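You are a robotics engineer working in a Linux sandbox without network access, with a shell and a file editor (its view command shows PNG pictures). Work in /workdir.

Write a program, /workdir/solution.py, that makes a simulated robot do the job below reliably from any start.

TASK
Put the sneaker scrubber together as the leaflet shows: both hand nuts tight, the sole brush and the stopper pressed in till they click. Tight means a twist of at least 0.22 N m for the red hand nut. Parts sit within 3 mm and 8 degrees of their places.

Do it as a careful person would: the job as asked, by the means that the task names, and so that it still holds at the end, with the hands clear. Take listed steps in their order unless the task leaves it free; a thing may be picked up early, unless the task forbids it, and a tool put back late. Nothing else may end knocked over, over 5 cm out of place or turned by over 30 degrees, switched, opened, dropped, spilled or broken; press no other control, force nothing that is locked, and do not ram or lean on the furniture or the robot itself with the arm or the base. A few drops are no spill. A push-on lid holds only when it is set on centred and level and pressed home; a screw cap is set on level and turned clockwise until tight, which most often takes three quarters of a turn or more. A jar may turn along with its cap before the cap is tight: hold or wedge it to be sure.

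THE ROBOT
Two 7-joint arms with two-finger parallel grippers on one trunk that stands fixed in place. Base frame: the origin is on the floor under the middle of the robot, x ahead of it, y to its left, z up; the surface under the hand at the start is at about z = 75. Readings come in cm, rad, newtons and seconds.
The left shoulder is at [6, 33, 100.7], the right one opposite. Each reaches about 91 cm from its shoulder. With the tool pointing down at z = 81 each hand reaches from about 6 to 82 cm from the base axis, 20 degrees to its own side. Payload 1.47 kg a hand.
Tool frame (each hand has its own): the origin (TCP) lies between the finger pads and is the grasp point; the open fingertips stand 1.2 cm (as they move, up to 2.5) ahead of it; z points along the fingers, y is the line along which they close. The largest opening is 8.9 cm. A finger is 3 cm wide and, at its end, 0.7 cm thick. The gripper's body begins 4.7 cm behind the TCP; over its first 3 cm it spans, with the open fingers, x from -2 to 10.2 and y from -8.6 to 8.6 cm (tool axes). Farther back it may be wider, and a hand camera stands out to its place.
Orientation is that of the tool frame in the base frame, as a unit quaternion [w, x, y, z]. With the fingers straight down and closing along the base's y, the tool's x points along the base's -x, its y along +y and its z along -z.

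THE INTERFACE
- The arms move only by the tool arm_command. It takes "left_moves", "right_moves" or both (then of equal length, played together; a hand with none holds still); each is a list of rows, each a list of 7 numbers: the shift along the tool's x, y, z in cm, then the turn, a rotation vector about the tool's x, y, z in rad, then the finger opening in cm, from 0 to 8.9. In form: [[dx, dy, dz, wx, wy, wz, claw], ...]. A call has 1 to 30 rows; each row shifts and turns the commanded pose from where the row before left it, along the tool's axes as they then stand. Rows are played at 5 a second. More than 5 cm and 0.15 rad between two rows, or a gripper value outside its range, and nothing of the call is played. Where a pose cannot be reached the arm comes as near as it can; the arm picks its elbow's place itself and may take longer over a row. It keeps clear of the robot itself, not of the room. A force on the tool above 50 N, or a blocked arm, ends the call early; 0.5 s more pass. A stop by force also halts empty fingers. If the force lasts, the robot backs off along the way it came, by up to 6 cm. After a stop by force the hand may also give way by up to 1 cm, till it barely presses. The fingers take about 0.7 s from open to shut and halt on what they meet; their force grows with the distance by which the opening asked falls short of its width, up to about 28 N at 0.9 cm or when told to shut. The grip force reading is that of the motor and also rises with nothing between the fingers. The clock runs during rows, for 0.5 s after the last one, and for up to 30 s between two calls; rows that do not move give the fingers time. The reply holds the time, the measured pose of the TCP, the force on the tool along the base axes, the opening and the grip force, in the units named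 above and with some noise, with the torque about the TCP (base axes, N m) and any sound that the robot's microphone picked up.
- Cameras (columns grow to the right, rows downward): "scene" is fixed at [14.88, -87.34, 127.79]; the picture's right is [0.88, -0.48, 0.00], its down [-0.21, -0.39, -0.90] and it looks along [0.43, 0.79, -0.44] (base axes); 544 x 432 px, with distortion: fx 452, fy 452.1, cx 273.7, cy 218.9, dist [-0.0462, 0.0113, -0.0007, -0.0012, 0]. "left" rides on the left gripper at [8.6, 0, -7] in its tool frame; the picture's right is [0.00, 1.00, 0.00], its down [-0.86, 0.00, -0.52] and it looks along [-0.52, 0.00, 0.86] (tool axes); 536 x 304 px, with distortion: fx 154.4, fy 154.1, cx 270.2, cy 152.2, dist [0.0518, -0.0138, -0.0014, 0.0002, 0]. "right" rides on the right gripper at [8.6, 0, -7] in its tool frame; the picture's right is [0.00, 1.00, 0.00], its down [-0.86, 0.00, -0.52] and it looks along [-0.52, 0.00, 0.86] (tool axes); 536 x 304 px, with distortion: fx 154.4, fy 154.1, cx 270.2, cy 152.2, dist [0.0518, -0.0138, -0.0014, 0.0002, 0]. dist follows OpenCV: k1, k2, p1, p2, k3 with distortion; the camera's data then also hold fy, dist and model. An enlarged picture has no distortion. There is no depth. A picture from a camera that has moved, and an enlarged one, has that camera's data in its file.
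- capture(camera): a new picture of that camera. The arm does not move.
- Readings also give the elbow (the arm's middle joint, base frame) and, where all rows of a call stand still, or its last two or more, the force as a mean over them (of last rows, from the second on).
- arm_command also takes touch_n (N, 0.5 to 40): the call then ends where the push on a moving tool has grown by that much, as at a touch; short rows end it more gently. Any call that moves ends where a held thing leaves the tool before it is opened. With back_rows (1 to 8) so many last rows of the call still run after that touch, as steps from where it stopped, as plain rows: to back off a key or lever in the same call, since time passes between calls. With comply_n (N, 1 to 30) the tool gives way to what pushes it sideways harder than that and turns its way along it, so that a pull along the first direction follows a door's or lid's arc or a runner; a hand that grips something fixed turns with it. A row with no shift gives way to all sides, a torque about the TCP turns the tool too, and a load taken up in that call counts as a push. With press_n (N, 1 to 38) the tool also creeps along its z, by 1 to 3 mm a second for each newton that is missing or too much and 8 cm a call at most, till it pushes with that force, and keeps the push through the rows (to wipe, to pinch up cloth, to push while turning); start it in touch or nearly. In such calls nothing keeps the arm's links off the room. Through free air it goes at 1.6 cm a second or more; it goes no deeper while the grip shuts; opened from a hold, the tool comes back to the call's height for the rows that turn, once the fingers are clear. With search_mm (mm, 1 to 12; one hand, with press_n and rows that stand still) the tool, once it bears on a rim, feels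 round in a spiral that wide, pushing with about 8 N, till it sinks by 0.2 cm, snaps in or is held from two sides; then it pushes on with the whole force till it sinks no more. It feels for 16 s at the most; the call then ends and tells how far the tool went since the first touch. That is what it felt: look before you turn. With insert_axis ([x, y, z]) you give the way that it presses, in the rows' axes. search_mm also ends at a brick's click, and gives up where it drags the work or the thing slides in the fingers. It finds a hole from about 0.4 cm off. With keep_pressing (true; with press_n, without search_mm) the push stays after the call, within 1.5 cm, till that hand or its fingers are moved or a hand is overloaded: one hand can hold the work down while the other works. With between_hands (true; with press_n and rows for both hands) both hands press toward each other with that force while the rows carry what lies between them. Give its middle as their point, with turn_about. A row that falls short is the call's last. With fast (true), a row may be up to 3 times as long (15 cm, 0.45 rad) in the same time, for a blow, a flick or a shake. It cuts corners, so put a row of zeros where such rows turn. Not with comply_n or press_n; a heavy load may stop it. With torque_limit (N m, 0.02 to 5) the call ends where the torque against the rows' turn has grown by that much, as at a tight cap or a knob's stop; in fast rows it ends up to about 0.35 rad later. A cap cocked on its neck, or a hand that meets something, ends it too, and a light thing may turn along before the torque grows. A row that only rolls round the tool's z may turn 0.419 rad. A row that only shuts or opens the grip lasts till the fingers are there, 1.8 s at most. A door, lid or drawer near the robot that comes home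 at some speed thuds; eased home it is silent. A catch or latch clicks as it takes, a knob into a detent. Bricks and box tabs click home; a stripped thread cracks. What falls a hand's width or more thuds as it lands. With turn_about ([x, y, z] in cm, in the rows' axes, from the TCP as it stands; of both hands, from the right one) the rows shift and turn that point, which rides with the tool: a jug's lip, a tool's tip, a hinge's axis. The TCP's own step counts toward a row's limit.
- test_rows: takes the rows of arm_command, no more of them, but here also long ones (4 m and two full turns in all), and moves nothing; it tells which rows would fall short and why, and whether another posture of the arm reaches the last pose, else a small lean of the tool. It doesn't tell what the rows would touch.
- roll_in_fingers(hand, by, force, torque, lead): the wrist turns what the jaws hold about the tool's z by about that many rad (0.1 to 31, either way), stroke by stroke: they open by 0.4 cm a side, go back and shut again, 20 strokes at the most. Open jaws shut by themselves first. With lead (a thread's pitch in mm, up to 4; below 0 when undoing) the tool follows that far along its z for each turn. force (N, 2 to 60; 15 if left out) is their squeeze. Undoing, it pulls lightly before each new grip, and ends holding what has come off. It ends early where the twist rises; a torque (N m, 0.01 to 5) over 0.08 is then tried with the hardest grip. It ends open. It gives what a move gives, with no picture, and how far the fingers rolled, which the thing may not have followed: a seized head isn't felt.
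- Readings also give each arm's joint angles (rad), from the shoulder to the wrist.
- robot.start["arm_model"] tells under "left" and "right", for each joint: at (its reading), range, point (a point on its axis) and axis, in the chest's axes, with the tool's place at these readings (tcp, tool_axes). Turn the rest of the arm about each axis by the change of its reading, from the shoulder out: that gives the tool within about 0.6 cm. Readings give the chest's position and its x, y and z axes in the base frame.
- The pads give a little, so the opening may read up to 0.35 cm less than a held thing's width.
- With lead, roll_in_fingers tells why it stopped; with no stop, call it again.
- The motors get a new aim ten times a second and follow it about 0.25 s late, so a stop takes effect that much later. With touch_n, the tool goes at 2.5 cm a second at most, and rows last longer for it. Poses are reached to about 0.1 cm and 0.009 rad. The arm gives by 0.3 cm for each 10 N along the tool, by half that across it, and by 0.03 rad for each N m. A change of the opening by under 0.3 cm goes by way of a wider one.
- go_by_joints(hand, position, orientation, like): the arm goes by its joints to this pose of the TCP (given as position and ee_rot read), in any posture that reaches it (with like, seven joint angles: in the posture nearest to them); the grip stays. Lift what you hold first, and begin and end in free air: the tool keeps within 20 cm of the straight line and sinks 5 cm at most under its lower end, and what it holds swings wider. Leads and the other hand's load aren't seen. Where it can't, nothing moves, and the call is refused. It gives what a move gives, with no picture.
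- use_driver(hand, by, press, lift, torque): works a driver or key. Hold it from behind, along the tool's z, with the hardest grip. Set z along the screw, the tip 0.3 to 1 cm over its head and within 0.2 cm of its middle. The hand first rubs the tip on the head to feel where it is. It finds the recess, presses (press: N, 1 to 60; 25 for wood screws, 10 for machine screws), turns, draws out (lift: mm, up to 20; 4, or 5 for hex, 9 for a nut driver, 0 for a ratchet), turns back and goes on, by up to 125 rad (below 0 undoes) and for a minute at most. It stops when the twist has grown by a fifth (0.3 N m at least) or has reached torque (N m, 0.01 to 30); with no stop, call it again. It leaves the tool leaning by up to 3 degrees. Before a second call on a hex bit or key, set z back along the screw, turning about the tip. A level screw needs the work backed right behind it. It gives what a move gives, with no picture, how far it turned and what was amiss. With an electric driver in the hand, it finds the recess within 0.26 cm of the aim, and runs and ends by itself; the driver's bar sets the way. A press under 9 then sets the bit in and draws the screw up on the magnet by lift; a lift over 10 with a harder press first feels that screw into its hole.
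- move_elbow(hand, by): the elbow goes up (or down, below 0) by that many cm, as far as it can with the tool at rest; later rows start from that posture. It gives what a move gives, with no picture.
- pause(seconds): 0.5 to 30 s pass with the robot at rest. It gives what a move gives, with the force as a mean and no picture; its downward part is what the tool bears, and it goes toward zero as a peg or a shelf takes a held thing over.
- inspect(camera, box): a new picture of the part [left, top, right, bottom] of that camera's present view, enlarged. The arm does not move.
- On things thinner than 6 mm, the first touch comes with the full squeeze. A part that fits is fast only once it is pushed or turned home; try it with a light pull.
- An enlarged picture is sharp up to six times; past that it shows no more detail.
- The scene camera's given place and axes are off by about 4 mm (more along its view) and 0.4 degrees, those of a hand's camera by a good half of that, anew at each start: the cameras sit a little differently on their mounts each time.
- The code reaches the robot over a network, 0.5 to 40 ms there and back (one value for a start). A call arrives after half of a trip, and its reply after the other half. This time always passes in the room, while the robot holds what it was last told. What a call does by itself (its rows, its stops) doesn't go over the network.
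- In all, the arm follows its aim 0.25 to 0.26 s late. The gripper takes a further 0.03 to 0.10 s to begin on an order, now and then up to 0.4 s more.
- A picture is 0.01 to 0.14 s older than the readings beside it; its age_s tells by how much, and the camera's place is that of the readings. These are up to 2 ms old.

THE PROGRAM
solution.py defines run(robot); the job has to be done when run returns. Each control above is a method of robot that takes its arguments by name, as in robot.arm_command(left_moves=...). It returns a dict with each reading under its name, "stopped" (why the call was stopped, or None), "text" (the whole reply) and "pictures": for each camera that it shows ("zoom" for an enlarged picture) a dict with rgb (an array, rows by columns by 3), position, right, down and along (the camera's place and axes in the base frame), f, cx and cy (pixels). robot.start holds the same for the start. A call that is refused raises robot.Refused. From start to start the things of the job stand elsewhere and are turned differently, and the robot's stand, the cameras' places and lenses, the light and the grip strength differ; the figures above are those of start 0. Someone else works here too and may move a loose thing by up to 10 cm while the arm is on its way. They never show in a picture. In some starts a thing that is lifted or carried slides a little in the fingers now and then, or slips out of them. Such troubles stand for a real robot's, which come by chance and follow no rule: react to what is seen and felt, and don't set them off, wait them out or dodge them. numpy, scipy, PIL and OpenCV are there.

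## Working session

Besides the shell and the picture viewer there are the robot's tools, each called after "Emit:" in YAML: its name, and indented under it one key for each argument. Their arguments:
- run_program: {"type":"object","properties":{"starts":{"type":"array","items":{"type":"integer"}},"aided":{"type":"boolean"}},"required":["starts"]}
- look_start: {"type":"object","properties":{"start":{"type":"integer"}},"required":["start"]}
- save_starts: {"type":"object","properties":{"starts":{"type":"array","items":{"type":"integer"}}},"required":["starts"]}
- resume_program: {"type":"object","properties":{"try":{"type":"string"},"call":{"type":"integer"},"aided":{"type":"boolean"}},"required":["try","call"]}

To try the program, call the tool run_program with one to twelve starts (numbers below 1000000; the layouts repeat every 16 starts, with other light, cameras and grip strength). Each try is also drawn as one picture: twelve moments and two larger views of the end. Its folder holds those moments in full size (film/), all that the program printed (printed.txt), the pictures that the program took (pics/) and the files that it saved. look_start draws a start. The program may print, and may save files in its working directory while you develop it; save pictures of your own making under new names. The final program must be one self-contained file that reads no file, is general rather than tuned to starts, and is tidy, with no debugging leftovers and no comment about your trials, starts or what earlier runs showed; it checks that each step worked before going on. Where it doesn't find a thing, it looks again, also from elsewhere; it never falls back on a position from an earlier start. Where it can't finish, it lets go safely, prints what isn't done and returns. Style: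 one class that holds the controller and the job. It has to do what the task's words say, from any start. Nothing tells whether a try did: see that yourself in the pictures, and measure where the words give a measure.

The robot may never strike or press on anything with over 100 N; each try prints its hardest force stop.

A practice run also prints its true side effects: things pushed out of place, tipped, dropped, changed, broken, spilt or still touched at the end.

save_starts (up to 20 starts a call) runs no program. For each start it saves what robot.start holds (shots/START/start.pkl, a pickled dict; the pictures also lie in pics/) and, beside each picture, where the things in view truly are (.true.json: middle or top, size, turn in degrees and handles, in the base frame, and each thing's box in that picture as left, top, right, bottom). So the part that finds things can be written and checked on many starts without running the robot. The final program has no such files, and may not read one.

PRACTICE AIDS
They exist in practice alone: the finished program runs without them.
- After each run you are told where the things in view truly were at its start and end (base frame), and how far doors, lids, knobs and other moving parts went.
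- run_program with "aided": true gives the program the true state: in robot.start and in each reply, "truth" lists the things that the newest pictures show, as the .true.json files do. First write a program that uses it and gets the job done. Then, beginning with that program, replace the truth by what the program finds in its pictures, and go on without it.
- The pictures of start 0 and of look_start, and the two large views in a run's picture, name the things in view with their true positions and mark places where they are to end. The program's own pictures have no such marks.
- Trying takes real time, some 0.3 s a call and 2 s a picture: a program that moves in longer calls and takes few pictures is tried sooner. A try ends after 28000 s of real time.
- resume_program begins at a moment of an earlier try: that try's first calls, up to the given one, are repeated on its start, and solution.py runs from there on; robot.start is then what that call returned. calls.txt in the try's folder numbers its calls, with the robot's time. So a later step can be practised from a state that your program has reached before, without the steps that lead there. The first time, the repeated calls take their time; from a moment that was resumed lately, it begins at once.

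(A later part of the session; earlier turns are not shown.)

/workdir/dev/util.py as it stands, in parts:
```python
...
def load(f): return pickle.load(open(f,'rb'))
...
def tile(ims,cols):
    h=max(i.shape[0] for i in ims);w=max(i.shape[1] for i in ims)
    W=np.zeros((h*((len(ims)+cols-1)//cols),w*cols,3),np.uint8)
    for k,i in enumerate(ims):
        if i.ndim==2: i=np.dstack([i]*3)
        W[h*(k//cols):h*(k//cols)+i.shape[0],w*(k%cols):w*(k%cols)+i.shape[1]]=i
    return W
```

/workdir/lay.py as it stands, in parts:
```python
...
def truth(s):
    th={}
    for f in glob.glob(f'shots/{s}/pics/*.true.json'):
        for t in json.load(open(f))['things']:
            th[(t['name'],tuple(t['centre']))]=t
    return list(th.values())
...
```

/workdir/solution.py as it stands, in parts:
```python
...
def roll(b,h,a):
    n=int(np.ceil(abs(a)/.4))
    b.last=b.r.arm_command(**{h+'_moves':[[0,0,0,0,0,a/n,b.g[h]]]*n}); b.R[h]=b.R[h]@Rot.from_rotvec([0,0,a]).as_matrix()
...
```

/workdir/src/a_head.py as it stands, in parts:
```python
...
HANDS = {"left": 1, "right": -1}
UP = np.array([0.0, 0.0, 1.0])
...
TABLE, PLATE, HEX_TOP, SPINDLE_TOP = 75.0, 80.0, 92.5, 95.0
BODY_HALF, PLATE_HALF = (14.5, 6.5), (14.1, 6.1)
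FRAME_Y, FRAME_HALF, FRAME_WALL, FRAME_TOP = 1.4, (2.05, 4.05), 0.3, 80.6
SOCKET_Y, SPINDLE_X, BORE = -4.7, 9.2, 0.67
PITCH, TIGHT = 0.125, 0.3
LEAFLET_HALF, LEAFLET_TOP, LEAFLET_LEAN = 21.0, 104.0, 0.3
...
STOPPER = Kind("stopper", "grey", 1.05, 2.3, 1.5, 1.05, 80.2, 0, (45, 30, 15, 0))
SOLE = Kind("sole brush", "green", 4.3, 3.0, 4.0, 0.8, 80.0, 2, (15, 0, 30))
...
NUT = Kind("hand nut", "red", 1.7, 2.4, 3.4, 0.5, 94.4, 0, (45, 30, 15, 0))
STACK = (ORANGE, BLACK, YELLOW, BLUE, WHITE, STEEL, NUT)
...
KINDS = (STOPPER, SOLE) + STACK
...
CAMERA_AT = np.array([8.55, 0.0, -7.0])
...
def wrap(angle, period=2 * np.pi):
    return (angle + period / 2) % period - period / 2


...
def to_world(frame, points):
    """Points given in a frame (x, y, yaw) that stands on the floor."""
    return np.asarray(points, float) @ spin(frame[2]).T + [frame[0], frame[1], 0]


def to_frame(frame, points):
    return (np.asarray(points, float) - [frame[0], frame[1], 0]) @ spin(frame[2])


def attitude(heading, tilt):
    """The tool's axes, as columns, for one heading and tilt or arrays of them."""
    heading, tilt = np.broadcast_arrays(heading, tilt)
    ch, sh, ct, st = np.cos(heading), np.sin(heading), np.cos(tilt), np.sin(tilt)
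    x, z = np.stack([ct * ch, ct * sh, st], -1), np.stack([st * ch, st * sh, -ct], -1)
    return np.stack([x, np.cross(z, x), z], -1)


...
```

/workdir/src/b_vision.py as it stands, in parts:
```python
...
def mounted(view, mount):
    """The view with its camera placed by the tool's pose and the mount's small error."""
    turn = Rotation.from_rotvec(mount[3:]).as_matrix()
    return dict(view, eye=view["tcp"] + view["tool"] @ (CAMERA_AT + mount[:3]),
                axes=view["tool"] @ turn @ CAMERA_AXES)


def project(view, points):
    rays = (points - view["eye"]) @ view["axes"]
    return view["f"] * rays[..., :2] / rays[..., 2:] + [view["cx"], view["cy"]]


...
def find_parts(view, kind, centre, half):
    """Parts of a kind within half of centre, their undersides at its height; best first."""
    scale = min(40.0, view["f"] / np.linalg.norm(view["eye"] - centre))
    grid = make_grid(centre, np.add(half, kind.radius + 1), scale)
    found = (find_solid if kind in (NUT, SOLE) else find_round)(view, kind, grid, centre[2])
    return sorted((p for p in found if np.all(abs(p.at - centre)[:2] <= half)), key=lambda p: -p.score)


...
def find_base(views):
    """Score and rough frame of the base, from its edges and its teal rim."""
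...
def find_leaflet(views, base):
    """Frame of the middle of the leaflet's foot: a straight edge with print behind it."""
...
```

```bash
cd /workdir && cat > src/c_arm.py <<'EOF'
# ---------------------------------------------------------------- arms and hands

def fingertip(opening):
    """How far the fingertips stand ahead of the TCP."""
    return np.sqrt(5.5 ** 2 - (opening / 2 - 0.9) ** 2) - 3.004


def grip_offset(kind, tilt):
    """The middle of a held part's underside, in the tool frame."""
    inset = 1.5 * (1 - tilt / (np.pi / 4)) ** 1.5
    level = np.stack([inset, 0 * inset, 0 * inset - kind.floor], -1)
    return np.einsum("...i,...ij->...j", level, attitude(0, tilt)) + [-1.5, 0, fingertip(kind.width)]


def stance(point, heading, tilt, offset):
    """The stance(s) that bring a point of the tool frame, offset, to a point of the room."""
    heading, tilt = np.broadcast_arrays(heading, tilt)
    tcp = point - np.einsum("...ij,...j->...i", attitude(heading, tilt), offset)
    return np.concatenate([tcp, heading[..., None], tilt[..., None]], -1)


def at_height(point, z):
    return np.multiply(point, [1, 1, 0]) + np.multiply.outer(z, UP)


def hand_shape(opening):
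    """Balls (x, y, z, radius) in the tool frame that cover the gripper and its camera."""
    tip, pad = fingertip(opening), opening / 2
    finger = [[x, pad + 0.55, tip - back, 0.75] for x in (-0.9, 0.9) for back in (0.6, 2.0, 3.4)]
    finger += [[0, pad + 1.6, tip - 5.2, 1.7], [0, 3.6 + 0.82 * pad, tip - 7.3, 1.7], [0, 4, -7, 2]]
    body = [[0.4, 0, -7, 2.8], [0, 0, -10, 4], [0, 0, -14, 4.3], [0, 0, -19, 4.7], [0, 0, -24, 5.2],
            [-4.3, 0, -10, 2.2], [9, 0, -8.3, 2.2], [6.2, 0, -10.5, 1.3]]
    return np.vstack([finger, np.multiply(finger, [1, -1, 1, 1]), body])


def chain(arm, joints):
    """TCP, tool axes, joint axes and joint points for rows of joint angles."""
    turn, shift, axes, points = np.tile(arm["chest_axes"], (len(joints), 1, 1)), arm["chest"], [], []
    for axis, point, angle in zip(arm["axis"], arm["point"], (joints - arm["at"]).T):
        axes.append(turn @ axis)
        points.append(turn @ point + shift)
        turn = turn @ Rotation.from_rotvec(np.outer(angle, axis)).as_matrix()
        shift = points[-1] - turn @ point
    return turn @ arm["tcp"] + shift, turn @ arm["tool_axes"].T, np.stack(axes, 1), np.stack(points, 1)


def follow(arm, joints, stances):
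    """The least change of the joints towards nearby stances, as the arm itself makes it."""
    wanted = attitude(stances[:, 3], stances[:, 4])
    for _ in range(3):
        tcp, tool, axes, points = chain(arm, joints)
        slope = np.concatenate([np.cross(axes, tcp[:, None] - points) / 100, axes], 2)
        error = np.hstack([(stances[:, :3] - tcp) / 100, np.cross(tool, wanted, axis=1).sum(2) / 2])
        step = slope @ np.linalg.solve(slope.transpose(0, 2, 1) @ slope + 1e-5 * np.eye(6), error[..., None])
        joints = joints + np.clip(step[..., 0], -0.4, 0.4)
    return joints


def balls(tcp, tool, points, shape):
    """Centres and radii of the balls that cover a hand and its forearm, the elbow last."""
    share = np.linspace(0, 1, 5)[:, None]
    forearm = points[:, None, 4] * (1 - share) + points[:, None, 3] * share
    hand = tcp[:, None] + shape[:, :3] @ tool.transpose(0, 2, 1)
    return np.concatenate([hand, forearm], 1), np.append(shape[:, 3], [7, 7, 8, 9, 10.5])


def outside(*lengths):
    """Distance from a block, given the signed distances from its faces."""
    return np.sqrt(sum(np.maximum(length, 0) ** 2 for length in lengths))


EOF
cat > src/d_job.py <<'EOF'
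class ScrubberAssembly:
    """Finds the kit, plans each hand's way and fits the parts one after another."""

    PARK_JOINTS = [-0.3, -0.6, 0.3, 2.1, 0.15, 1.55, 0.0]
    CLEAR = SPINDLE_TOP + 2.5

    def __init__(self, robot):
        self.robot = robot
        self.reading = robot.start
        self.arms, self.aim, self.stance, self.opening = {}, {}, {}, {}
        for hand in HANDS:
            self.arms[hand] = {key: np.array(value, float) for key, value in robot.start["arm_model"][hand].items()}
            self.arms[hand].update(chest=np.array(robot.start["chest position"]),
                                   chest_axes=np.transpose(robot.start["chest axes"]))
            self.stance[hand], self.opening[hand] = np.zeros(5), 8.0
            self.resync(hand)
        self.mounts = {hand: np.zeros(6) for hand in HANDS}
        self.white = {}
        self.base = self.leaflet = self.route = None
        self.parts, self.clutter, self.sides = [], np.zeros((0, 4)), np.array([-47.0, 47.0])
        self.todo = [(STOPPER, (0, SOCKET_Y, 0)), (SOLE, (0, FRAME_Y, 0))]
        self.todo += [(kind, (x, 0, 0)) for kind in STACK for x in (SPINDLE_X, -SPINDLE_X)]

    # ------------------------------------------------------------ moving

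    def sense(self, hand, name):
        return np.array(self.reading[f"{hand}_{name}"], float)

    def pose(self, hand):
        return self.sense(hand, "position"), Rotation.from_quat(np.roll(self.sense(hand, "ee_rot"), -1)).as_matrix()

    def resync(self, hand):
        """Take the measured pose as the commanded one, as the robot does after a stop."""
        tcp, tool = self.aim[hand] = self.pose(hand)
        heading = self.stance[hand][3]
        heading += wrap(np.arctan2(tool[0, 1], -tool[1, 1]) - heading)
        self.stance[hand] = np.array([*tcp, heading, np.arcsin(tool[2, 0])])

    def move(self, hand, *goals, opening=None, step=4.0, swing=0.14, still=0, **guard):
        """Go straight from stance to stance. A guard's stop gives False; other stops raise."""
        self.opening[hand] = opening = float(self.opening[hand] if opening is None else opening)
        rows = []
        for goal in goals:
            change = goal - self.stance[hand]
            count = int(max(np.linalg.norm(change[:3]) / step, np.linalg.norm(change[3:]) / swing)) + 1
            for point in np.linspace(self.stance[hand], goal, count + 1)[1:]:
                tcp, tool = self.aim[hand]
                # The robot rounds each row, so the remainder is carried into the next one.
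                shift = np.round((point[:3] - tcp) @ tool, 2)
                turn = np.round(Rotation.from_matrix(tool.T @ attitude(*point[3:])).as_rotvec(), 3)
                self.aim[hand] = tcp + tool @ shift, tool @ Rotation.from_rotvec(turn).as_matrix()
                rows.append([*shift.tolist(), *turn.tolist(), opening])
            self.stance[hand] = np.array(goal)
        rows += [[0.0] * 6 + [opening]] * still
        heard = ""
        for first in range(0, len(rows), 30):
            self.reading = self.robot.arm_command(**{hand + "_moves": rows[first:first + 30]}, **guard)
            heard = self.reading["text"] = heard + self.reading["text"]
            stopped = self.reading["stopped"] or ("out of reach" in heard and "a pose was out of reach")
            if stopped:
                self.resync(hand)
                if guard and "asked" in stopped:
                    return False
                raise RuntimeError(stopped)
        return True

    def rise(self, hand, z, **options):
        """Lift the TCP straight up to z, unless it is higher already."""
        goal = self.stance[hand].copy()
        goal[2] = z
        return self.stance[hand][2] >= z or self.move(hand, goal, **options)

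    def park(self, hand):
        """Bring an empty hand out of the way, with its elbow tucked in and its wrist mid-range."""
        home = np.array([37.0, 31.0 * HANDS[hand], 111.0, 0.0, 0.0])
        if abs(self.stance[hand] - home).max() > 0.3:
            self.rise(hand, 104.0)
            self.reading = self.robot.go_by_joints(hand=hand, position=home[:3].tolist(),
                                                   orientation=[0, 1, 0, 0], like=self.PARK_JOINTS)
            self.stance[hand], self.aim[hand] = home, (home[:3], attitude(0, 0))
            if self.reading["stopped"]:
                self.resync(hand)
                raise RuntimeError(self.reading["stopped"])

    def use(self, hand):
        """Leave the table to one hand."""
        self.park("right" if hand == "left" else "left")

    # ------------------------------------------------------------ looking

    def snap(self, hand, box):
        """An enlarged picture from a hand, its colours relative to the table's."""
        picture = self.robot.inspect(camera=hand, box=[float(edge) for edge in box])["pictures"]["zoom"]
        white = self.white.setdefault(hand, np.median(picture["rgb"], (0, 1)) + 1.0)
        tcp, tool = self.pose(hand)
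        return mounted(dict(picture, rgb=np.float32(picture["rgb"] / white), hand=hand, tcp=tcp, tool=tool),
                       self.mounts[hand])

    def look(self, hand, point, radius):
        """An enlarged picture of what lies within radius of a point."""
        tcp, tool = self.pose(hand)
        camera = mounted(dict(self.robot.start["pictures"][hand], tcp=tcp, tool=tool), self.mounts[hand])
        size = np.array(camera["rgb"].shape[1::-1])
        depth = (point - camera["eye"]) @ camera["axes"][:, 2]
        half = size * np.clip(radius * camera["f"] / depth / size[1], 1 / 12, 0.49)
        middle = np.clip(project(camera, point), half, size - half - 0.01)
        return self.snap(hand, [*(middle - half), *(middle + half)])

    def spot(self, hand, kind, point, within):
        """A close look for a part whose underside should be near a point."""
        view = self.look(hand, point + kind.height * UP, kind.radius + within)
        found = find_parts(view, kind, point, within)
        return found[0] if found else None

    def overlook(self, x, y):
        """A picture of a stretch of the table from high above."""
        hand = "left" if y > 5 else "right"
        self.use(hand)
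        self.rise(hand, 104.0)
        self.move(hand, stance([x, y, 117.0], 0.0, 0.26, CAMERA_AT), opening=8.9, still=3)
        return self.snap(hand, [170, 48, 372, 165])

    def note_parts(self, views):
        """Put the loose parts that the views show on the list, in place of what was there."""
        def overlap(one, other):
            return np.linalg.norm(one.at - other.at) < 0.7 * (one.kind.radius + other.kind.radius)

        found = [part for view in views for kind in KINDS
                 for part in find_parts(view, kind, at_height(view["eye"] - [1, 0, 0], TABLE), (15, 27))]
        fresh = []
        for part in sorted(found, key=lambda part: -part.score):
            on_base = np.all(abs(to_frame(self.base, part.at)[:2]) < BODY_HALF)
            behind, aside, _ = to_frame(self.leaflet, part.at)
            printed = behind > 0 and abs(aside) < LEAFLET_HALF
            if part.score > 0.45 and not (on_base or printed or any(overlap(part, other) for other in fresh)):
                fresh.append(part)
        self.parts = fresh + [part for part in self.parts if not any(overlap(part, other) for other in fresh)]

    def survey(self):
        """Find the base, the leaflet and the parts, and calibrate both cameras on the base."""
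        spots = [(58, 30), (75, 30), (40, 30), (58, -40), (40, -40), (40, -3), (58, -3), (75, -3), (75, -40)]
        tiles = [self.overlook(x, y) for x, y in spots]
        score, base = find_base(tiles)
        if score < 0.25:
            raise RuntimeError("the base is not in sight")
        middle, views = to_world(base, PLATE * UP), []
        for hand in ("right", "left"):
            self.use(hand)
            away = middle - self.arms[hand]["point"][0]
            for turn, tilt, z in ((-0.8, 0.4, 111.0), (0.0, 0.78, 114.0), (0.0, 0.3, 118.0), (0.8, 0.4, 111.0)):
                heading = np.arctan2(away[1], away[0]) + turn * HANDS[hand]
                self.move(hand, stance(at_height(middle - [6, 0, 0], z), heading, tilt, CAMERA_AT), still=5)
                views.append(self.look(hand, middle, 11))
        base, mounts, agreeing = fit_base(views, base, self.mounts, (14, 6, 2.5, 2), True)
        if agreeing < 50:
            raise RuntimeError("the base could not be measured")
        self.base, self.mounts = base, mounts
        tiles = [mounted(tile, mounts[tile["hand"]]) for tile in tiles]
        self.leaflet = find_leaflet(tiles, base)
        self.parts = []
        self.note_parts(tiles)
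        self.park("left")

    def loose(self, kind):
        """The likeliest parts of a kind, as many as are still needed."""
        parts = sorted((part for part in self.parts if part.kind is kind), key=lambda part: -part.score)
        return parts[:sum(wanted is kind for wanted, _ in self.todo)]

    def search(self, kind, near):
        """Look over the table, from near outwards, until every missing part of a kind is seen."""
        spots = [(x, y) for x in (36, 50, 63, 76) for y in (-42, -18, 6, 30)]
        spots.sort(key=lambda spot: np.hypot(spot[0] - near[0], (spot[1] - near[1]) / 2))
        for x, y in [np.clip(near[:2], (36, -42), (76, 30))] + spots:
            self.note_parts([self.overlook(x, y)])
            if len(self.loose(kind)) == sum(wanted is kind for wanted, _ in self.todo):
                break
        for hand in HANDS:
            self.park(hand)

    def check_base(self, hand):
        """Follow a small shift of the base; forget its frame if it isn't there any more."""
        view = self.look(hand, to_world(self.base, PLATE * UP), 13)
        base, _, agreeing = fit_base([view], self.base, self.mounts, (5, 2.5, 2), False)
        if agreeing < 45:
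            self.base = None
            raise RuntimeError("the base is not where it was")
        if abs((base - self.base) * [1, 1, SPINDLE_X]).max() > 0.1:
            self.base = base

    # ------------------------------------------------------------ planning

    def posts(self, part=None, place=None):
        """Upright cylinders (x, y, radius, top) to avoid, but for one part and one place."""
        posts = [[*other.at[:2], other.kind.radius, other.at[2] + other.kind.height]
                 for other in self.parts if other is not part and other.score > 0.55]
        fitted = [(STOPPER, (0, SOCKET_Y, 0)), (SOLE, (0, FRAME_Y, 0))]
        for x in (SPINDLE_X, -SPINDLE_X):
            fitted += [(kind, (x, 0, 0)) for kind in STACK]
            if place != (x, 0, 0):
                posts.append([*to_world(self.base, (x, 0, 0))[:2], 0.7, SPINDLE_TOP])
        posts += [[*to_world(self.base, at)[:2], kind.radius, kind.seat + kind.height]
                  for kind, at in fitted if at != place and (kind, at) not in self.todo]
        return np.vstack([posts, self.clutter])

    def hazard(self, hand, joints, stances, shape, posts):
        """Cost of postures: it grows near obstacles and the arm's limits, and is huge at them."""
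        arm, idle = self.arms[hand], "right" if hand == "left" else "left"
        tcp, tool, _, points = chain(arm, joints)
        centres, radii = balls(tcp, tool, points, shape)
        x, y, z = centres.transpose(2, 0, 1)[..., None]
        along, across, height = to_frame(self.base, centres).transpose(2, 0, 1)
        behind, aside, _ = to_frame(self.leaflet, centres).transpose(2, 0, 1)
        gaps = np.min([
            outside(np.hypot(x - posts[:, 0], y - posts[:, 1]) - posts[:, 2], z - posts[:, 3]).min(2),
            outside(abs(along) - BODY_HALF[0], abs(across) - BODY_HALF[1], height - PLATE),
            outside(0.95 * (LEAFLET_LEAN * (height - TABLE) - behind) - 0.5,
                    abs(aside) - LEAFLET_HALF - 0.5, height - LEAFLET_TOP),
            outside(x - 50, 20 - y * HANDS[idle], 106 - z)[..., 0],
            self.sides[1] - y[..., 0]], 0) - radii
        slack = np.minimum(joints - arm["range"][:, 0], arm["range"][:, 1] - joints)
        limbs = np.linalg.norm(points[:, [3, 4, 4]] - points[:, [1, 3, 1]], axis=2)
        spare = limbs @ [1, 1, -1]
        lost = np.linalg.norm(tcp - stances[:, :3], axis=1) > 0.3
        cost = (np.maximum(2 - gaps, 0) ** 2).sum(1) + (np.maximum(2.5 - 5 * slack, 0) ** 2).sum(1)
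        cost += 0.3 * np.maximum(5 - spare, 0) ** 2
        return cost + 1e3 * ((gaps.min(1) < 0.15) | (slack.min(1) < 0.15) | (spare < 1.5) | lost)

    def rehearse(self, hand, joints, start, goals, shape, posts, steps):
        """Simulate straight moves, one per row of goals; gives the last joints and the costs."""
        joints, worst, travel = np.broadcast_to(joints, (len(goals), 7)), 0, 0
        for share in np.arange(1, steps + 1) / steps:
            stances = start + share * (goals - start)
            before, joints = joints, follow(self.arms[hand], joints, stances)
            travel = travel + abs(joints - before).sum(1)
            worst = np.maximum(worst, self.hazard(hand, joints, stances, shape, posts))
        return joints, worst + 0.2 * travel

    def reachable(self, hand, stances):
        """Ask the robot itself whether it can follow a way."""
        way = np.vstack([self.stance[hand], stances])
        way = np.vstack([np.linspace(a, b, 4, endpoint=False) for a, b in zip(way, way[1:])] + [way[-1]])
        tools = attitude(way[:, 3], way[:, 4])
        rows = [[*((b[:3] - a[:3]) @ tool).tolist(), *Rotation.from_matrix(tool.T @ then).as_rotvec().tolist(), 5.0]
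                for a, b, tool, then in zip(way, way[1:], tools, tools[1:])]
        return "short" not in self.robot.test_rows(**{hand + "_moves": rows})["text"]

    def routes(self, hand, part, place):
        """The best ways for one hand to take a part and bring it to a place."""
        kind, goal = part.kind, to_world(self.base, place)
        heights = (self.CLEAR,) if kind in STACK else (PLATE + 7, self.CLEAR)
        pick = part.yaw + np.pi * np.array([-0.5, 0.5]) if kind is SOLE else np.radians(np.arange(-170, 171, 10))
        pick, rank, height = (a.ravel() for a in np.meshgrid(wrap(pick), np.arange(len(kind.tilts)), heights))
        tilt = np.radians(kind.tilts)[rank]
        offset = grip_offset(kind, tilt)
        over, grasp = (stance(at, pick, tilt, offset) for at in (at_height(part.at, height), part.at))
        wide, posts = hand_shape(kind.width + 1.5), self.posts(part)
        joints, there = self.rehearse(hand, self.sense(hand, "joint angles"), self.stance[hand], over, wide, posts, 10)
        cost = there + 2.0 * rank + self.rehearse(hand, joints, over, grasp, wide, posts, 5)[1]

        period = 2 * np.pi / (kind.fold or 12)
        turns = wrap(self.base[2] - part.yaw, period) * (kind.fold > 0) + period * np.arange(-9, 10)
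        index, turn = (a.ravel() for a in np.meshgrid(np.argsort(cost)[:16], turns))
        keep = (abs(pick[index] + turn) < 3.3) & (cost[index] < 1e3)
        index, put = index[keep], (pick[index] + turn)[keep]
        if not len(index):
            return []
        above, home = (stance(at_height(goal, z), put, tilt[index], offset[index])
                       for z in (height[index], lowest_hold(kind)))
        joints, carry = self.rehearse(hand, joints[index], over[index], above, wide, posts, 10)
        cost = cost[index] + carry + self.rehearse(hand, joints, above, home, wide, self.posts(part, place), 4)[1]
        return [SimpleNamespace(hand=hand, part=part, kind=kind, place=place, cost=cost[k], tilt=tilt[i],
                                offset=offset[i], height=height[i], pick=pick[i], put=put[k],
                                way=[over[i], grasp[i], over[i], above[k], home[k]])
                for k in np.argsort(cost)[:6] for i in [index[k]] if cost[k] < 1e3]

    def choose(self, routes):
        """The cheapest route that the robot can follow."""
        for route in sorted(routes, key=lambda route: route.cost):
            if self.reachable(route.hand, route.way):
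                return route
        raise RuntimeError("no hand has a free way")

    def strokes(self, hand, place):
        """The best ways for one hand to turn a nut, from the heading pick back to the heading put."""
        nut, shape = to_world(self.base, place), hand_shape(NUT.width + 1.2)
        grid = np.meshgrid(np.arange(-30, 181, 15), (60, 90, 120, 180, 240), (0, 15, 25, 35))
        pick, sweep, tilt = (np.radians(a.ravel()) for a in grid)
        offset = grip_offset(NUT, tilt)
        way = [stance(at_height(nut, z), heading, tilt, offset) for z, heading in
               ((self.CLEAR + 1, pick), (NUT.seat, pick), (NUT.seat, pick - sweep), (self.CLEAR + 3, pick - sweep))]
        joints, start, cost = self.sense(hand, "joint angles"), self.stance[hand], 25 / sweep
        for goals, steps in zip(way, (10, 1, 14, 1)):
            joints, more = self.rehearse(hand, joints, start, goals, shape, self.posts(place=place), steps)
            start, cost = goals, cost + more
        return [SimpleNamespace(hand=hand, kind=NUT, cost=cost[i], tilt=tilt[i], offset=offset[i],
                                pick=pick[i], put=pick[i] - sweep[i], way=[goals[i] for goals in way])
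                for i in np.argsort(cost)[:6] if cost[i] < 1e3]

    # ------------------------------------------------------------ handling

    def bring(self, point, heading, **options):
        """Move the hand at work so that the underside of its part comes to a point."""
        route = self.route
        return self.move(route.hand, stance(point, heading, route.tilt, route.offset), **options)

    def held_at(self):
        tcp, tool = self.pose(self.route.hand)
        return tcp + tool @ self.route.offset

    def holding(self):
        route = self.route
        return (self.opening[route.hand] < route.kind.width
                and abs(self.sense(route.hand, "gripper_width") - route.kind.width) < 0.4)

    def approach(self, kind, place):
        """Bring a hand over a part of the kind, look at it and settle the route."""
        if not self.loose(kind):
            raise RuntimeError("none is in sight")
        side = to_world(self.base, place)[1] - self.base[1]
        for part in sorted(self.loose(kind), key=lambda part: -side * part.at[1]):
            routes = [route for hand in HANDS for route in self.routes(hand, part, place)]
            if routes:
                break
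        self.route = route = self.choose(routes)
        self.move(route.hand, route.way[0], opening=kind.width + 1.5, still=3)
        seen = self.spot(route.hand, kind, part.at, 4.0)
        self.parts = [other for other in self.parts if other is not part]
        if not seen or seen.score < 0.45:
            raise RuntimeError("it is not where it was")
        self.parts.append(seen)
        self.route = self.choose(self.routes(route.hand, seen, place))

    def pick(self):
        """Go down beside the part, make sure that it is still there, and grip it."""
        route = self.route
        hand, kind, part = route.hand, route.kind, route.part
        self.move(hand, route.way[0], stance(part.at + 4 * UP, route.pick, route.tilt, route.offset), step=3, still=3)
        seen = self.spot(hand, kind, part.at, 1.2)
        if not seen or (kind.fold and abs(wrap(seen.yaw - part.yaw, 2 * np.pi / kind.fold)) > 0.12):
            raise RuntimeError("it was moved")
        if kind.fold == 6 or np.linalg.norm(seen.at - part.at) > 0.4:
            part.at = seen.at
        if not self.bring(part.at, route.pick, step=0.4, still=3, touch_n=5):
            raise RuntimeError("the fingers met something")
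        self.move(hand, opening=0, still=3)
        if not self.holding():
            raise RuntimeError("the grip missed")
        tcp, tool = self.pose(hand)
        route.offset = (part.at - tcp) @ tool * [1, 0, 1]

    def carry(self):
        """Lift the part and take it over its place."""
        route = self.route
        self.move(route.hand, *route.way[2:4], step=3)

    def line_up(self):
        """Hover just over the place, and measure how the part sits in the fingers."""
        route = self.route
        hand, kind = route.hand, route.kind
        z = SPINDLE_TOP + 1.0 if kind in STACK else PLATE + 2.0
        self.bring(at_height(to_world(self.base, route.place), z), route.put, step=1.0, still=4)
        if not self.holding():
            raise RuntimeError("it slipped out of the fingers")
        if kind in STACK:
            self.check_base(hand)
        seen = self.spot(hand, kind, self.held_at(), 1.0)
        if seen and kind.fold == 6:
            tcp, tool = self.pose(hand)
            route.offset = (seen.at - tcp) @ tool
            route.put += wrap(self.base[2] - seen.yaw, np.pi / 3)
        self.bring(at_height(to_world(self.base, route.place), z - 0.5), route.put, step=0.3, still=2)

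    def thread(self):
        """Lower a bored part down its spindle, easing it wherever it catches."""
        route = self.route
        goal, low = to_world(self.base, route.place), lowest_hold(route.kind)
        for twist in np.radians((0, 0, 5, -5, 10, -10, 0)):
            free = self.bring(at_height(goal, max(low - 0.3, HEX_TOP - 1)), route.put + twist, step=0.25, touch_n=6) \
                if self.held_at()[2] > HEX_TOP - 1 else True
            free = free and self.bring(at_height(goal, low - 0.2), route.put + twist, step=0.45, still=2, touch_n=8)
            at = self.held_at()
            if at[2] < low + 0.2 and self.holding():
                return
            if at[2] > SPINDLE_TOP - 0.6 or not self.holding():
                self.line_up()
                goal = to_world(self.base, route.place)
            else:
                self.bring(at_height(goal, at[2] + 0.4), route.put, step=0.2)
        raise RuntimeError("it does not go down the spindle")

    def press(self):
        """Push the stopper or the sole brush home until it clicks."""
        route = self.route
        hand, goal = route.hand, to_world(self.base, route.place)
        self.bring(at_height(goal, route.kind.seat - 0.5), route.put, step=0.12, still=2, touch_n=10)
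        if "snap" not in self.reading["text"]:
            self.reading = self.robot.arm_command(**{hand + "_moves": [[0.0] * 7] * 3}, press_n=15, search_mm=5,
                                                  insert_axis=(-self.aim[hand][1][2]).tolist())
            self.resync(hand)
        if "snap" not in self.reading["text"]:
            raise RuntimeError("it did not click")

    def release(self):
        route = self.route
        self.move(route.hand, opening=route.kind.width + 1.2, still=1)
        self.rise(route.hand, self.CLEAR + 4, step=2.5)

    def screw(self, place):
        """Turn the nut that sits on a spindle's tip down, stroke by stroke, until it is tight."""
        self.route = route = self.choose([stroke for hand in HANDS for stroke in self.strokes(hand, place)])
        hand, nut, loose = route.hand, to_world(self.base, place), NUT.width + 1.2

        def turn(heading, z, swing, **guard):
            count = int(abs(heading - self.stance[hand][3]) / swing) + 1
            start = self.stance[hand][2] + (self.aim[hand][1] @ route.offset)[2]
            headings, heights = np.linspace((self.stance[hand][3], start), (heading, z), count + 1)[1:].T
            return self.move(hand, *stance(at_height(nut, heights), headings, route.tilt, route.offset), **guard)

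        self.move(hand, route.way[0], opening=loose)
        if not self.move(hand, route.way[1], step=0.5, still=2, touch_n=5):
            raise RuntimeError("the fingers met something")
        turned, stops = 0.0, 0
        while turned < 12 * 2 * np.pi:
            z = NUT.seat - min(0.85, PITCH * turned / (2 * np.pi))
            self.move(hand, opening=0, still=1)
            if not self.holding():
                raise RuntimeError("the nut is not on the spindle")
            lead = PITCH * (route.pick - route.put) / (2 * np.pi) + 0.08 * (turned < 2 * np.pi)
            free = turn(route.put, z - lead, 0.13 if turned < 5.2 * 2 * np.pi else 0.06, torque_limit=TIGHT)
            turned += route.pick - self.stance[hand][3]
            self.move(hand, opening=loose, still=1)
            stops = 0 if free else stops + 1
            if stops == 2:
                break
            turn(route.pick, z - lead, 0.13, still=1)
        self.rise(hand, self.CLEAR + 4, step=2.5)
        if stops < 2 or turned < 5 * 2 * np.pi:
            raise RuntimeError("the nut did not run down and tighten")

    def let_go(self):
        """Put a part that is still in the fingers back where it lay, and clear the table."""
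        route = self.route
        if route:
            if self.holding() and hasattr(route, "part"):
                self.rise(route.hand, route.way[3][2], step=1.0)
                self.move(route.hand, route.way[2], stance(route.part.at + 2 * UP, route.pick, route.tilt, route.offset), step=3)
                self.bring(route.part.at, route.pick, step=0.3, touch_n=4)
            self.release()
        for hand in HANDS:
            self.park(hand)

    # ------------------------------------------------------------ the job

    def install(self, kind, place):
        self.approach(kind, place)
        self.pick()
        self.carry()
        self.line_up()
        if kind in STACK:
            self.thread()
        else:
            self.press()
        self.release()
        self.park(self.route.hand)
        if kind is NUT:
            self.screw(place)

    def work(self):
        for hand in HANDS:
            self.rise(hand, 111.0)
            self.park(hand)
        setbacks, near = 0, None
        while self.todo and setbacks < 6:
            kind, place = self.todo[0]
            self.route = None
            try:
                if self.base is None:
                    self.survey()
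                elif setbacks:
                    self.search(kind, self.base if near is None else near)
                self.install(kind, place)
                self.todo.pop(0)
                setbacks = 0
            except RuntimeError as setback:
                print(f"{kind.name}: {setback}")
                setbacks += 1
                near = self.held_at() if self.route else None
                self.let_go()


def run(robot):
    job = ScrubberAssembly(robot)
    job.work()
    print("Not done: " + ", ".join(kind.name for kind, _ in job.todo) if job.todo else "The scrubber is assembled.")
EOF
python3 - <<'EOF'
s=open('/workdir/src/c_arm.py').read()
s=s.replace('''def stance(point''','''def lowest_hold(kind):
    """How low a part's underside can be held before a spindle's tip nears the camera."""
    return max(kind.seat, SPINDLE_TOP - 12.2 - kind.floor) if kind in STACK else kind.seat


def stance(point''',1)
open('/workdir/src/c_arm.py','w').write(s)
EOF
cat > dev/hook.py <<'EOF'


# ======== development hook ========
import pickle, time as _time
np.set_printoptions(precision=2, suppress=True, linewidth=200)
_log = open('log.txt', 'w')
def _p(job, *a): print('%7.1f' % job.reading['time'], '#%d' % job.robot.n, *a, file=_log, flush=True)
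class _Robot:
    def __init__(s, r): s.r = r; s.start = r.start; s.Refused = r.Refused; s.n = 0; s.truth = r.start.get('truth')
    def __getattr__(s, name):
        def call(**k):
            s.n += 1
            try: out = getattr(s.r, name)(**k)
            except s.Refused as e: _p(s.job, 'REFUSED', name, e); raise
            if out.get('truth'): s.truth = out['truth']
            ex = [l[:170] for l in out['text'].split('\n') if l and not l.startswith(('left_', 'right_', 'chest', 'time', 'stops so', 'every row'))]
            if ex and name != 'inspect': _p(s.job, '   >', name, ex)
            return out
        return call
def _wrap(name, after):
    f = getattr(ScrubberAssembly, name)
    def g(s, *a, **k):
        try: r = f(s, *a, **k)
        except RuntimeError as e:
            if not hasattr(e, 'told'): e.told = 1; _p(s, '!!! SETBACK in', name, e)
            raise
        after(s, r, *a); return r
    setattr(ScrubberAssembly, name, g)
def _snap(s, v, *a):
    d = dict(v); d['white'] = s.white[v['hand']]; d['rgb'] = np.uint8(np.round(v['rgb'] * d['white'])); d['truth'] = s.robot.truth
    d['base'] = s.base; d['mounts'] = s.mounts
    pickle.dump(d, open('v%04d.pkl' % s.robot.n, 'wb'))
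def _spot(s, r, hand, kind, point, *a):
    pickle.dump((kind.name, point, a), open('s%04d.pkl' % s.robot.n, 'wb'))
    _p(s, '  spot', kind.name, point, *((r.at - point, 'yaw %.1f score %.2f' % (np.degrees(r.yaw), r.score)) if r else ('NONE',)))
def _state(tag):
    def f(s, r, *a):
        h = s.route.hand
        _p(s, ' ', tag, s.held_at() - (to_world(s.base, s.todo[0][1]) if s.base is not None else 0), 'F', s.sense(h, 'force'), 'w', s.sense(h, 'gripper_width'), 'q', s.sense(h, 'joint angles'))
    return f
def _choose(s, r, *a): _p(s, 'route', r.kind.name, r.hand, 'cost %.1f' % r.cost, 'tilt/pick/put', np.degrees([r.tilt, r.pick, r.put]).round())
def _survey(s, r, *a):
    _p(s, 'base', s.base, 'leaflet', s.leaflet, s.mounts)
    _p(s, [(p.kind.name, *p.at[:2].round(1).tolist(), round(float(p.score), 2)) for p in s.parts])
def _save(s, r, *a):
    d = {k: v for k, v in s.__dict__.items() if k not in ('robot', 'route', 'parts', 'todo', 'reading')}
    d['parts'] = [dict(vars(p), kind=p.kind.name) for p in s.parts]; d['left'] = len(s.todo) - 1
    pickle.dump(d, open('state%04d.pkl' % s.robot.n, 'wb')); _p(s, 'DONE', a[0].name)
_wrap('snap', _snap); _wrap('spot', _spot); _wrap('choose', _choose); _wrap('survey', _survey); _wrap('search', _survey); _wrap('install', _save)
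for _n in ('line_up', 'thread', 'press', 'screw'): _wrap(_n, _state(_n))
_fit = fit_base
def fit_base(views, base, *a):
    r = _fit(views, base, *a); print('          fit_base', (r[0] - base) * [1, 1, 57.3], r[2], file=_log); return r
_init = ScrubberAssembly.__init__
def _newinit(s, robot):
    r = _Robot(robot); r.job = s; _init(s, r); pickle.dump(r.truth, open('truth.pkl', 'wb'))
ScrubberAssembly.__init__ = _newinit
EOF
cat > build.sh <<'EOF'
#!/bin/sh
# build.sh [final]
cd /workdir; cat src/a_head.py src/b_vision.py src/c_arm.py src/d_job.py > dev/main.py
if [ "$1" = final ]; then cp dev/main.py solution.py; else cat dev/main.py dev/hook.py $1 > solution.py; fi
python3 -m py_compile solution.py
EOF
chmod +x build.sh; ./build.sh; cat > dev/tp.py <<'EOF'
import pickle,time,sys
from dev.main import *
from lay import truth
np.set_printoptions(precision=2,suppress=True,linewidth=170)
def mk(s):
    st=pickle.load(open(f'shots/{s}/start.pkl','rb'))
    j=ScrubberAssembly(SimpleNamespace(start=st)); j.reading=dict(st)
    for h in HANDS:
        home=np.array([37.0, 31.0 * HANDS[h], 111.0, 0.0, 0.0]);q=np.array([j.PARK_JOINTS])
        for _ in range(4): q=follow(j.arms[h],q,home[None])
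        j.reading[h+'_joint angles']=q[0]; j.stance[h]=home
    return j
def fill(j,s):
    for t in truth(s):
        if t['name']=='scrubber base': j.base=np.array([*t['centre'][:2],np.radians(t['yaw'])]);continue
        k=[k for k in KINDS if t['name'].split()[0]==k.name.split()[0] or t['name'].endswith(k.name)][0]
        j.parts.append(SimpleNamespace(kind=k,at=np.array([*t['centre'][:2],75]),yaw=np.radians(t['yaw']),score=.8))
    j.leaflet=np.array([min(j.base[0]+18,83),j.base[1],0])
def sim(j,verbose=True):
    o=[]
    while j.todo:
        k,pl=j.todo[0];side=to_world(j.base,pl)[1]-j.base[1]
        for part in sorted(j.loose(k),key=lambda p:-side*p.at[1])[:1]:
            R=sorted([r for h in HANDS for r in j.routes(h,part,pl)],key=lambda r:r.cost)
            j.parts=[p for p in j.parts if p is not part]
            if not R: o.append(f'{k.name[:4]} NONE {part.at[:2]}')
            elif R[0].cost>12 or round(np.degrees(R[0].tilt))!=k.tilts[0]: r=R[0];o.append(f'{k.name[:4]} {r.hand[0]} {r.cost:.0f} {np.degrees([r.tilt,r.pick,r.put]).round().astype(int)}')
        if k is NUT:
            R=sorted([r for h in HANDS for r in j.strokes(h,pl)],key=lambda r:r.cost)
            o.append('scr NONE' if not R else f'scr {R[0].hand[0]} {np.degrees([R[0].tilt,R[0].pick,R[0].put]).round().astype(int)}')
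        j.todo.pop(0)
    return o
if __name__=='__main__':
  for s in range(16):
    j=mk(s);fill(j,s);t=time.time();print(s,'; '.join(sim(j)),round(time.time()-t))
EOF
PYTHONPATH=. python3 dev/tp.py
```

```text
Traceback (most recent call last):
  File "/workdir/dev/tp.py", line 2, in <module>
    from dev.main import *
  File "/workdir/dev/main.py", line 12, in <module>
    import cv2
ModuleNotFoundError: No module named 'cv2'
```

```bash
cd /workdir && python3 -m dev.tp
```

```text
0 hand NONE [ 81.6 -22. ]; scr r [ 25  75 -45]; scr r [ 35  75 -15] 3
1 oran NONE [84.  19.9]; scr r [ 25  75 -45]; scr r [ 35  75 -15] 3
2 scr r [   0  105 -135]; scr r [ 35  90 -30] 3
3 scr r [   0  120 -120]; scr r [ 35  90 -30] 3
4 yell NONE [79.3 25.8]; blue l 9 [22 20 74]; scr r [   0  135 -105]; scr l [  15  -15 -195] 3
5 scr r [   0  120 -120]; scr l [   0   45 -195] 3
6 scr r [   0  120 -120]; scr r [   0  135 -105] 3
7 blue r 7 [ 22 -20 -29]; hand r 4 [30 10 10]; scr r [   0  120 -120]; scr r [   0  135 -105] 3
8 scr r [   0  120 -120]; scr r [   0  135 -105] 3
9 blue NONE [75.4 -9.6]; scr r [   0  120 -120]; scr l [   0   45 -195] 3
10 scr r [ 35  90 -30]; scr r [ 15  75 -45] 3
11 blue NONE [76.3 -0.1]; hand r 6 [30 20 20]; scr r [   0  120 -120]; scr r [ 35  75 -15] 3
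12 blue NONE [ 62.2 -13.4]; hand r 6 [15 40 40]; scr r [   0  135 -105]; scr r [   0  120 -120] 3
13 scr r [   0  120 -120]; scr r [ 35  90 -30] 3
14 hand NONE [ 77.8 -15.9]; scr r [   0  105 -135]; scr r [ 35  90 -30] 3
15 blue NONE [ 68.1 -25.1]; hand r 12 [ 15  20 -10]; scr r [   0  120 -120]; scr r [   0  135 -105] 3
```

Emit:
run_program:
  starts: [21]
  aided: true

```text
start 21: the program ran to its end; ended at 705 s after 418 calls; force stops 0; side effects: none; picture: runs/013_start21/film.png
truly, at the start (base frame, cm): scrubber base middle [59.8, -6.3, 85.0], turned -90.0 degrees; orange splash ring middle [37.8, -13.3, 75.5], turned -159.0 degrees; orange splash ring middle [71.5, 21.7, 75.5], turned -158.0 degrees; black brush middle [60.9, 21.5, 76.6], turned -80.0 degrees; black brush middle [44.6, -44.1, 76.6], turned -5.0 degrees; yellow brush middle [43.5, -23.2, 76.6], turned -76.0 degrees; yellow brush middle [44.7, 34.3, 76.6], turned 173.0 degrees; blue spacer middle [48.5, 14.1, 75.9], turned 56.0 degrees; blue spacer middle [62.7, -45.3, 75.9], turned -90.0 degrees; white brush middle [39.3, 13.6, 76.6], turned -25.0 degrees; white brush middle [55.4, -31.4, 76.6], turned -114.0 degrees; steel clamp ring middle [64.1, -39.0, 75.4], turned -4.0 degrees; steel clamp ring middle [69.6, 11.9, 75.4], turned 86.0 degrees; red hand nut middle [42.0, -6.7, 76.2], turned -5.0 degrees; red hand nut middle [65.9, -29.5, 76.2], turned 72.0 degrees; green sole brush middle [41.3, 0.3, 76.5], turned -71.0 degrees
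truly, at the end (base frame, cm): scrubber base middle [59.8, -6.3, 85.0], turned -90.0 degrees; orange splash ring middle [59.8, -15.5, 80.9], turned -88.0 degrees; orange splash ring middle [59.8, 2.9, 80.9], turned -90.0 degrees; black brush middle [60.9, 21.5, 76.6], turned -80.0 degrees; black brush middle [44.6, -44.1, 76.6], turned -6.0 degrees; yellow brush middle [43.5, -23.2, 76.6], turned -76.0 degrees; yellow brush middle [44.7, 34.3, 76.6], turned 173.0 degrees; blue spacer middle [48.5, 14.1, 75.9], turned 56.0 degrees; blue spacer middle [62.7, -45.3, 75.9], turned -90.0 degrees; white brush middle [39.3, 13.6, 76.6], turned -25.0 degrees; white brush middle [55.4, -31.4, 76.6], turned -114.0 degrees; steel clamp ring middle [64.1, -39.0, 75.4], turned -4.0 degrees; steel clamp ring middle [69.6, 11.9, 75.4], turned 86.0 degrees; red hand nut middle [42.0, -6.7, 76.2], turned -5.0 degrees; red hand nut middle [65.9, -29.5, 76.2], turned 72.0 degrees; green sole brush middle [61.2, -6.3, 81.5], turned -90.0 degrees
black brush: the base is not where it was
black brush: the base is not where it was
black brush: the base is not where it was
black brush: the base is not where it was
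black brush: the base is not where it was
black brush: the base is not where it was
Not done: black brush, black brush, yellow brush, yellow brush, blue spacer, blue spacer, white brush, white brush, steel ring, steel ring, hand nut, hand nut
```

```bash
cd /workdir; cut -c1-200 runs/013*/log.txt | head -70
```

```text
    0.0 #1    > arm_command ["left joints allow a turn about the tool's z of: [0.349, -6.283]"]
    5.0 #3    > arm_command ["right joints allow a turn about the tool's z of: [5.76, -0.349]"]
    9.6 #5    > arm_command ["left joints allow a turn about the tool's z of: [3.142, -3.84]"]
   11.5 #7    > arm_command ["left joints allow a turn about the tool's z of: [3.316, -2.967]"]
   13.7 #9    > arm_command ["left joints allow a turn about the tool's z of: [4.712, -4.363]"]
   17.9 #12    > arm_command ["right joints allow a turn about the tool's z of: [4.014, -2.967]"]
   20.0 #14    > arm_command ["right joints allow a turn about the tool's z of: [4.712, -4.363]"]
   22.2 #16    > arm_command ["right joints allow a turn about the tool's z of: [1.745, -4.014]"]
   25.4 #18    > arm_command ["right joints allow a turn about the tool's z of: [3.142, -3.665]"]
   27.6 #20    > arm_command ["right joints allow a turn about the tool's z of: [2.793, -3.491]"]
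   29.8 #22    > arm_command ["right joints allow a turn about the tool's z of: [3.665, -2.793]"]
   32.9 #24    > arm_command ["right joints allow a turn about the tool's z of: [4.189, -2.793]"]
   39.2 #26    > arm_command ["right joints allow a turn about the tool's z of: [2.793, -4.014]"]
   42.2 #28    > arm_command ["right joints allow a turn about the tool's z of: [2.967, -3.84]"]
   44.6 #30    > arm_command ["right joints allow a turn about the tool's z of: [1.745, -4.189]"]
   47.4 #32    > arm_command ["right joints allow a turn about the tool's z of: [1.745, -4.189]"]
   51.5 #34    > arm_command ["left joints allow a turn about the tool's z of: [2.094, -4.014]"]
   55.2 #36    > arm_command ["left joints allow a turn about the tool's z of: [3.316, -2.793]"]
   58.2 #38    > arm_command ["left joints allow a turn about the tool's z of: [3.142, -2.967]"]
   60.6 #40    > arm_command ["left joints allow a turn about the tool's z of: [4.538, -1.745]"]
          fit_base [-0.23 -0.26  1.91] 128.625
   63.4 #42    > arm_command ["left joints allow a turn about the tool's z of: [4.538, -1.745]"]
   72.5 #43 base [59.77 -6.26  4.71] leaflet [78.5   1.5   0.03] {'left': array([ 0.29, -0.18, -0.21, -0.  , -0.  ,  0.  ]), 'right': array([ 0.25,  0.23, -0.34,  0.  , -0.  ,  0.  ])}
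   72.5 #43 [('sole brush', 41.3, 0.3, 0.95), ('hand nut', 42.1, -6.6, 0.89), ('hand nut', 65.9, -29.5, 0.86), ('orange ring', 71.5, 21.7, 0.74), ('white brush', 39.2, 13.6, 0.74), ('yellow brush', 43
   72.5 #44 route stopper left cost 5.1 tilt/pick/put [ 30. -20. -20.]
   72.5 #45    > arm_command ["left joints allow a turn about the tool's z of: [3.665, -3.142]"]
   76.2 #46   spot stopper [71.82  6.8  75.  ] [ 0.05 -0.    0.  ] yaw -24.6 score 0.64
   76.2 #47 route stopper left cost 4.2 tilt/pick/put [ 30. -20. -20.]
   76.2 #48    > arm_command ["left joints allow a turn about the tool's z of: [3.84, -3.665]"]
   79.2 #49   spot stopper [71.87  6.8  75.  ] [-0.03  0.    0.  ] yaw 14.8 score 0.51
   79.2 #50    > arm_command ["left joints allow a turn about the tool's z of: [3.84, -3.665]"]
   82.7 #51    > arm_command ["left joints allow a turn about the tool's z of: [3.84, -3.665]"]
   84.2 #52    > arm_command ["left joints allow a turn about the tool's z of: [4.014, -2.443]"]
   88.1 #53    > arm_command ["left joints allow a turn about the tool's z of: [4.363, -3.316]"]
   92.6 #54   spot stopper [55.   -6.24 81.98] [ 0.04 -0.04  0.  ] yaw 7.6 score 0.41
   92.6 #55    > arm_command ["left joints allow a turn about the tool's z of: [4.363, -3.316]"]
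   94.0 #55   line_up [-0.05  0.04 81.51] F [ 0.2 -0.1 -0.5] w 1.41 q [ 0.37  0.45  0.32  1.97 -0.9   0.35  1.07]
   94.0 #56    > arm_command ["left joints allow a turn about the tool's z of: [4.363, -3.491]", 'heard: snap', "stopped in row 16 (left hand): the force on the tool changed by as much as was asked; t
   97.8 #56   press [-0.06  0.01 80.1 ] F [-0.1  0.6 -0.2] w 1.41 q [ 0.39  0.48  0.29  1.97 -0.93  0.33  1.11]
   97.8 #57    > arm_command ["left joints allow a turn about the tool's z of: [4.363, -3.491]"]
   98.8 #58    > arm_command ["left joints allow a turn about the tool's z of: [4.014, -2.443]"]
  100.9 #59    > arm_command ["left joints allow a turn about the tool's z of: [4.014, -2.443]"]
  103.4 #60 DONE stopper
  103.4 #61 route sole brush right cost 8.4 tilt/pick/put [15. 19. -0.]
  103.4 #62    > arm_command ["right joints allow a turn about the tool's z of: [3.316, -3.491]"]
  106.5 #63   spot sole brush [41.34  0.27 75.  ] [ 0. -0.  0.] yaw 109.1 score 0.98
  106.5 #64 route sole brush right cost 7.8 tilt/pick/put [15. 19. -0.]
  106.5 #65    > arm_command ["right joints allow a turn about the tool's z of: [2.269, -4.363]"]
  109.3 #66   spot sole brush [41.34  0.26 75.  ] [-0.03 -0.03  0.  ] yaw 109.3 score 0.98
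  109.3 #67    > arm_command ["right joints allow a turn about the tool's z of: [3.316, -4.363]"]
  112.7 #68    > arm_command ["right joints allow a turn about the tool's z of: [3.316, -4.363]"]
  114.2 #69    > arm_command ["right joints allow a turn about the tool's z of: [2.443, -4.014]"]
  117.8 #70    > arm_command ["right joints allow a turn about the tool's z of: [3.142, -4.189]"]
  122.3 #71   spot sole brush [61.01 -6.26 81.96] [-0.04 -0.    0.  ] yaw 98.4 score 0.56
  122.3 #72    > arm_command ["right joints allow a turn about the tool's z of: [3.142, -4.189]"]
  123.7 #72   line_up [-0.07  0.   81.43] F [-0.2 -0.2 -0.3] w 3.98 q [-0.12  0.58  0.69  1.81 -0.73  0.74  0.96]
  123.7 #73    > arm_command ["right joints allow a turn about the tool's z of: [3.142, -4.189]", 'heard: snap']
  128.1 #73   press [ 0.02  0.01 80.01] F [-1.2 -2.3  8.3] w 3.98 q [-0.1   0.6   0.67  1.82 -0.76  0.72  0.98]
  128.1 #74    > arm_command ["right joints allow a turn about the tool's z of: [3.142, -4.189]"]
  129.4 #75    > arm_command ["right joints allow a turn about the tool's z of: [2.443, -4.014]"]
  131.6 #76    > arm_command ["right joints allow a turn about the tool's z of: [2.443, -4.014]"]
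  134.3 #77 DONE sole brush
  134.3 #78 route orange ring left cost 2.3 tilt/pick/put [  45. -140.  -74.]
  134.3 #79    > arm_command ["left joints allow a turn about the tool's z of: [1.047, -5.061]"]
  139.4 #80   spot orange ring [ 37.85 -13.26  75.  ] [-0.02 -0.02  0.  ] yaw 20.4 score 0.72
  139.4 #81 route orange ring left cost 1.0 tilt/pick/put [  45. -140.  -70.]
  139.4 #82    > arm_command ["left joints allow a turn about the tool's z of: [1.92, -5.411]"]
  142.3 #83   spot orange ring [ 37.84 -13.28  75.  ] [-0.04  0.    0.  ] yaw 20.8 score 0.67
  142.3 #84    > arm_command ["left joints allow a turn about the tool's z of: [1.745, -5.411]"]
  145.7 #85    > arm_command ["left joints allow a turn about the tool's z of: [1.745, -5.411]"]
```

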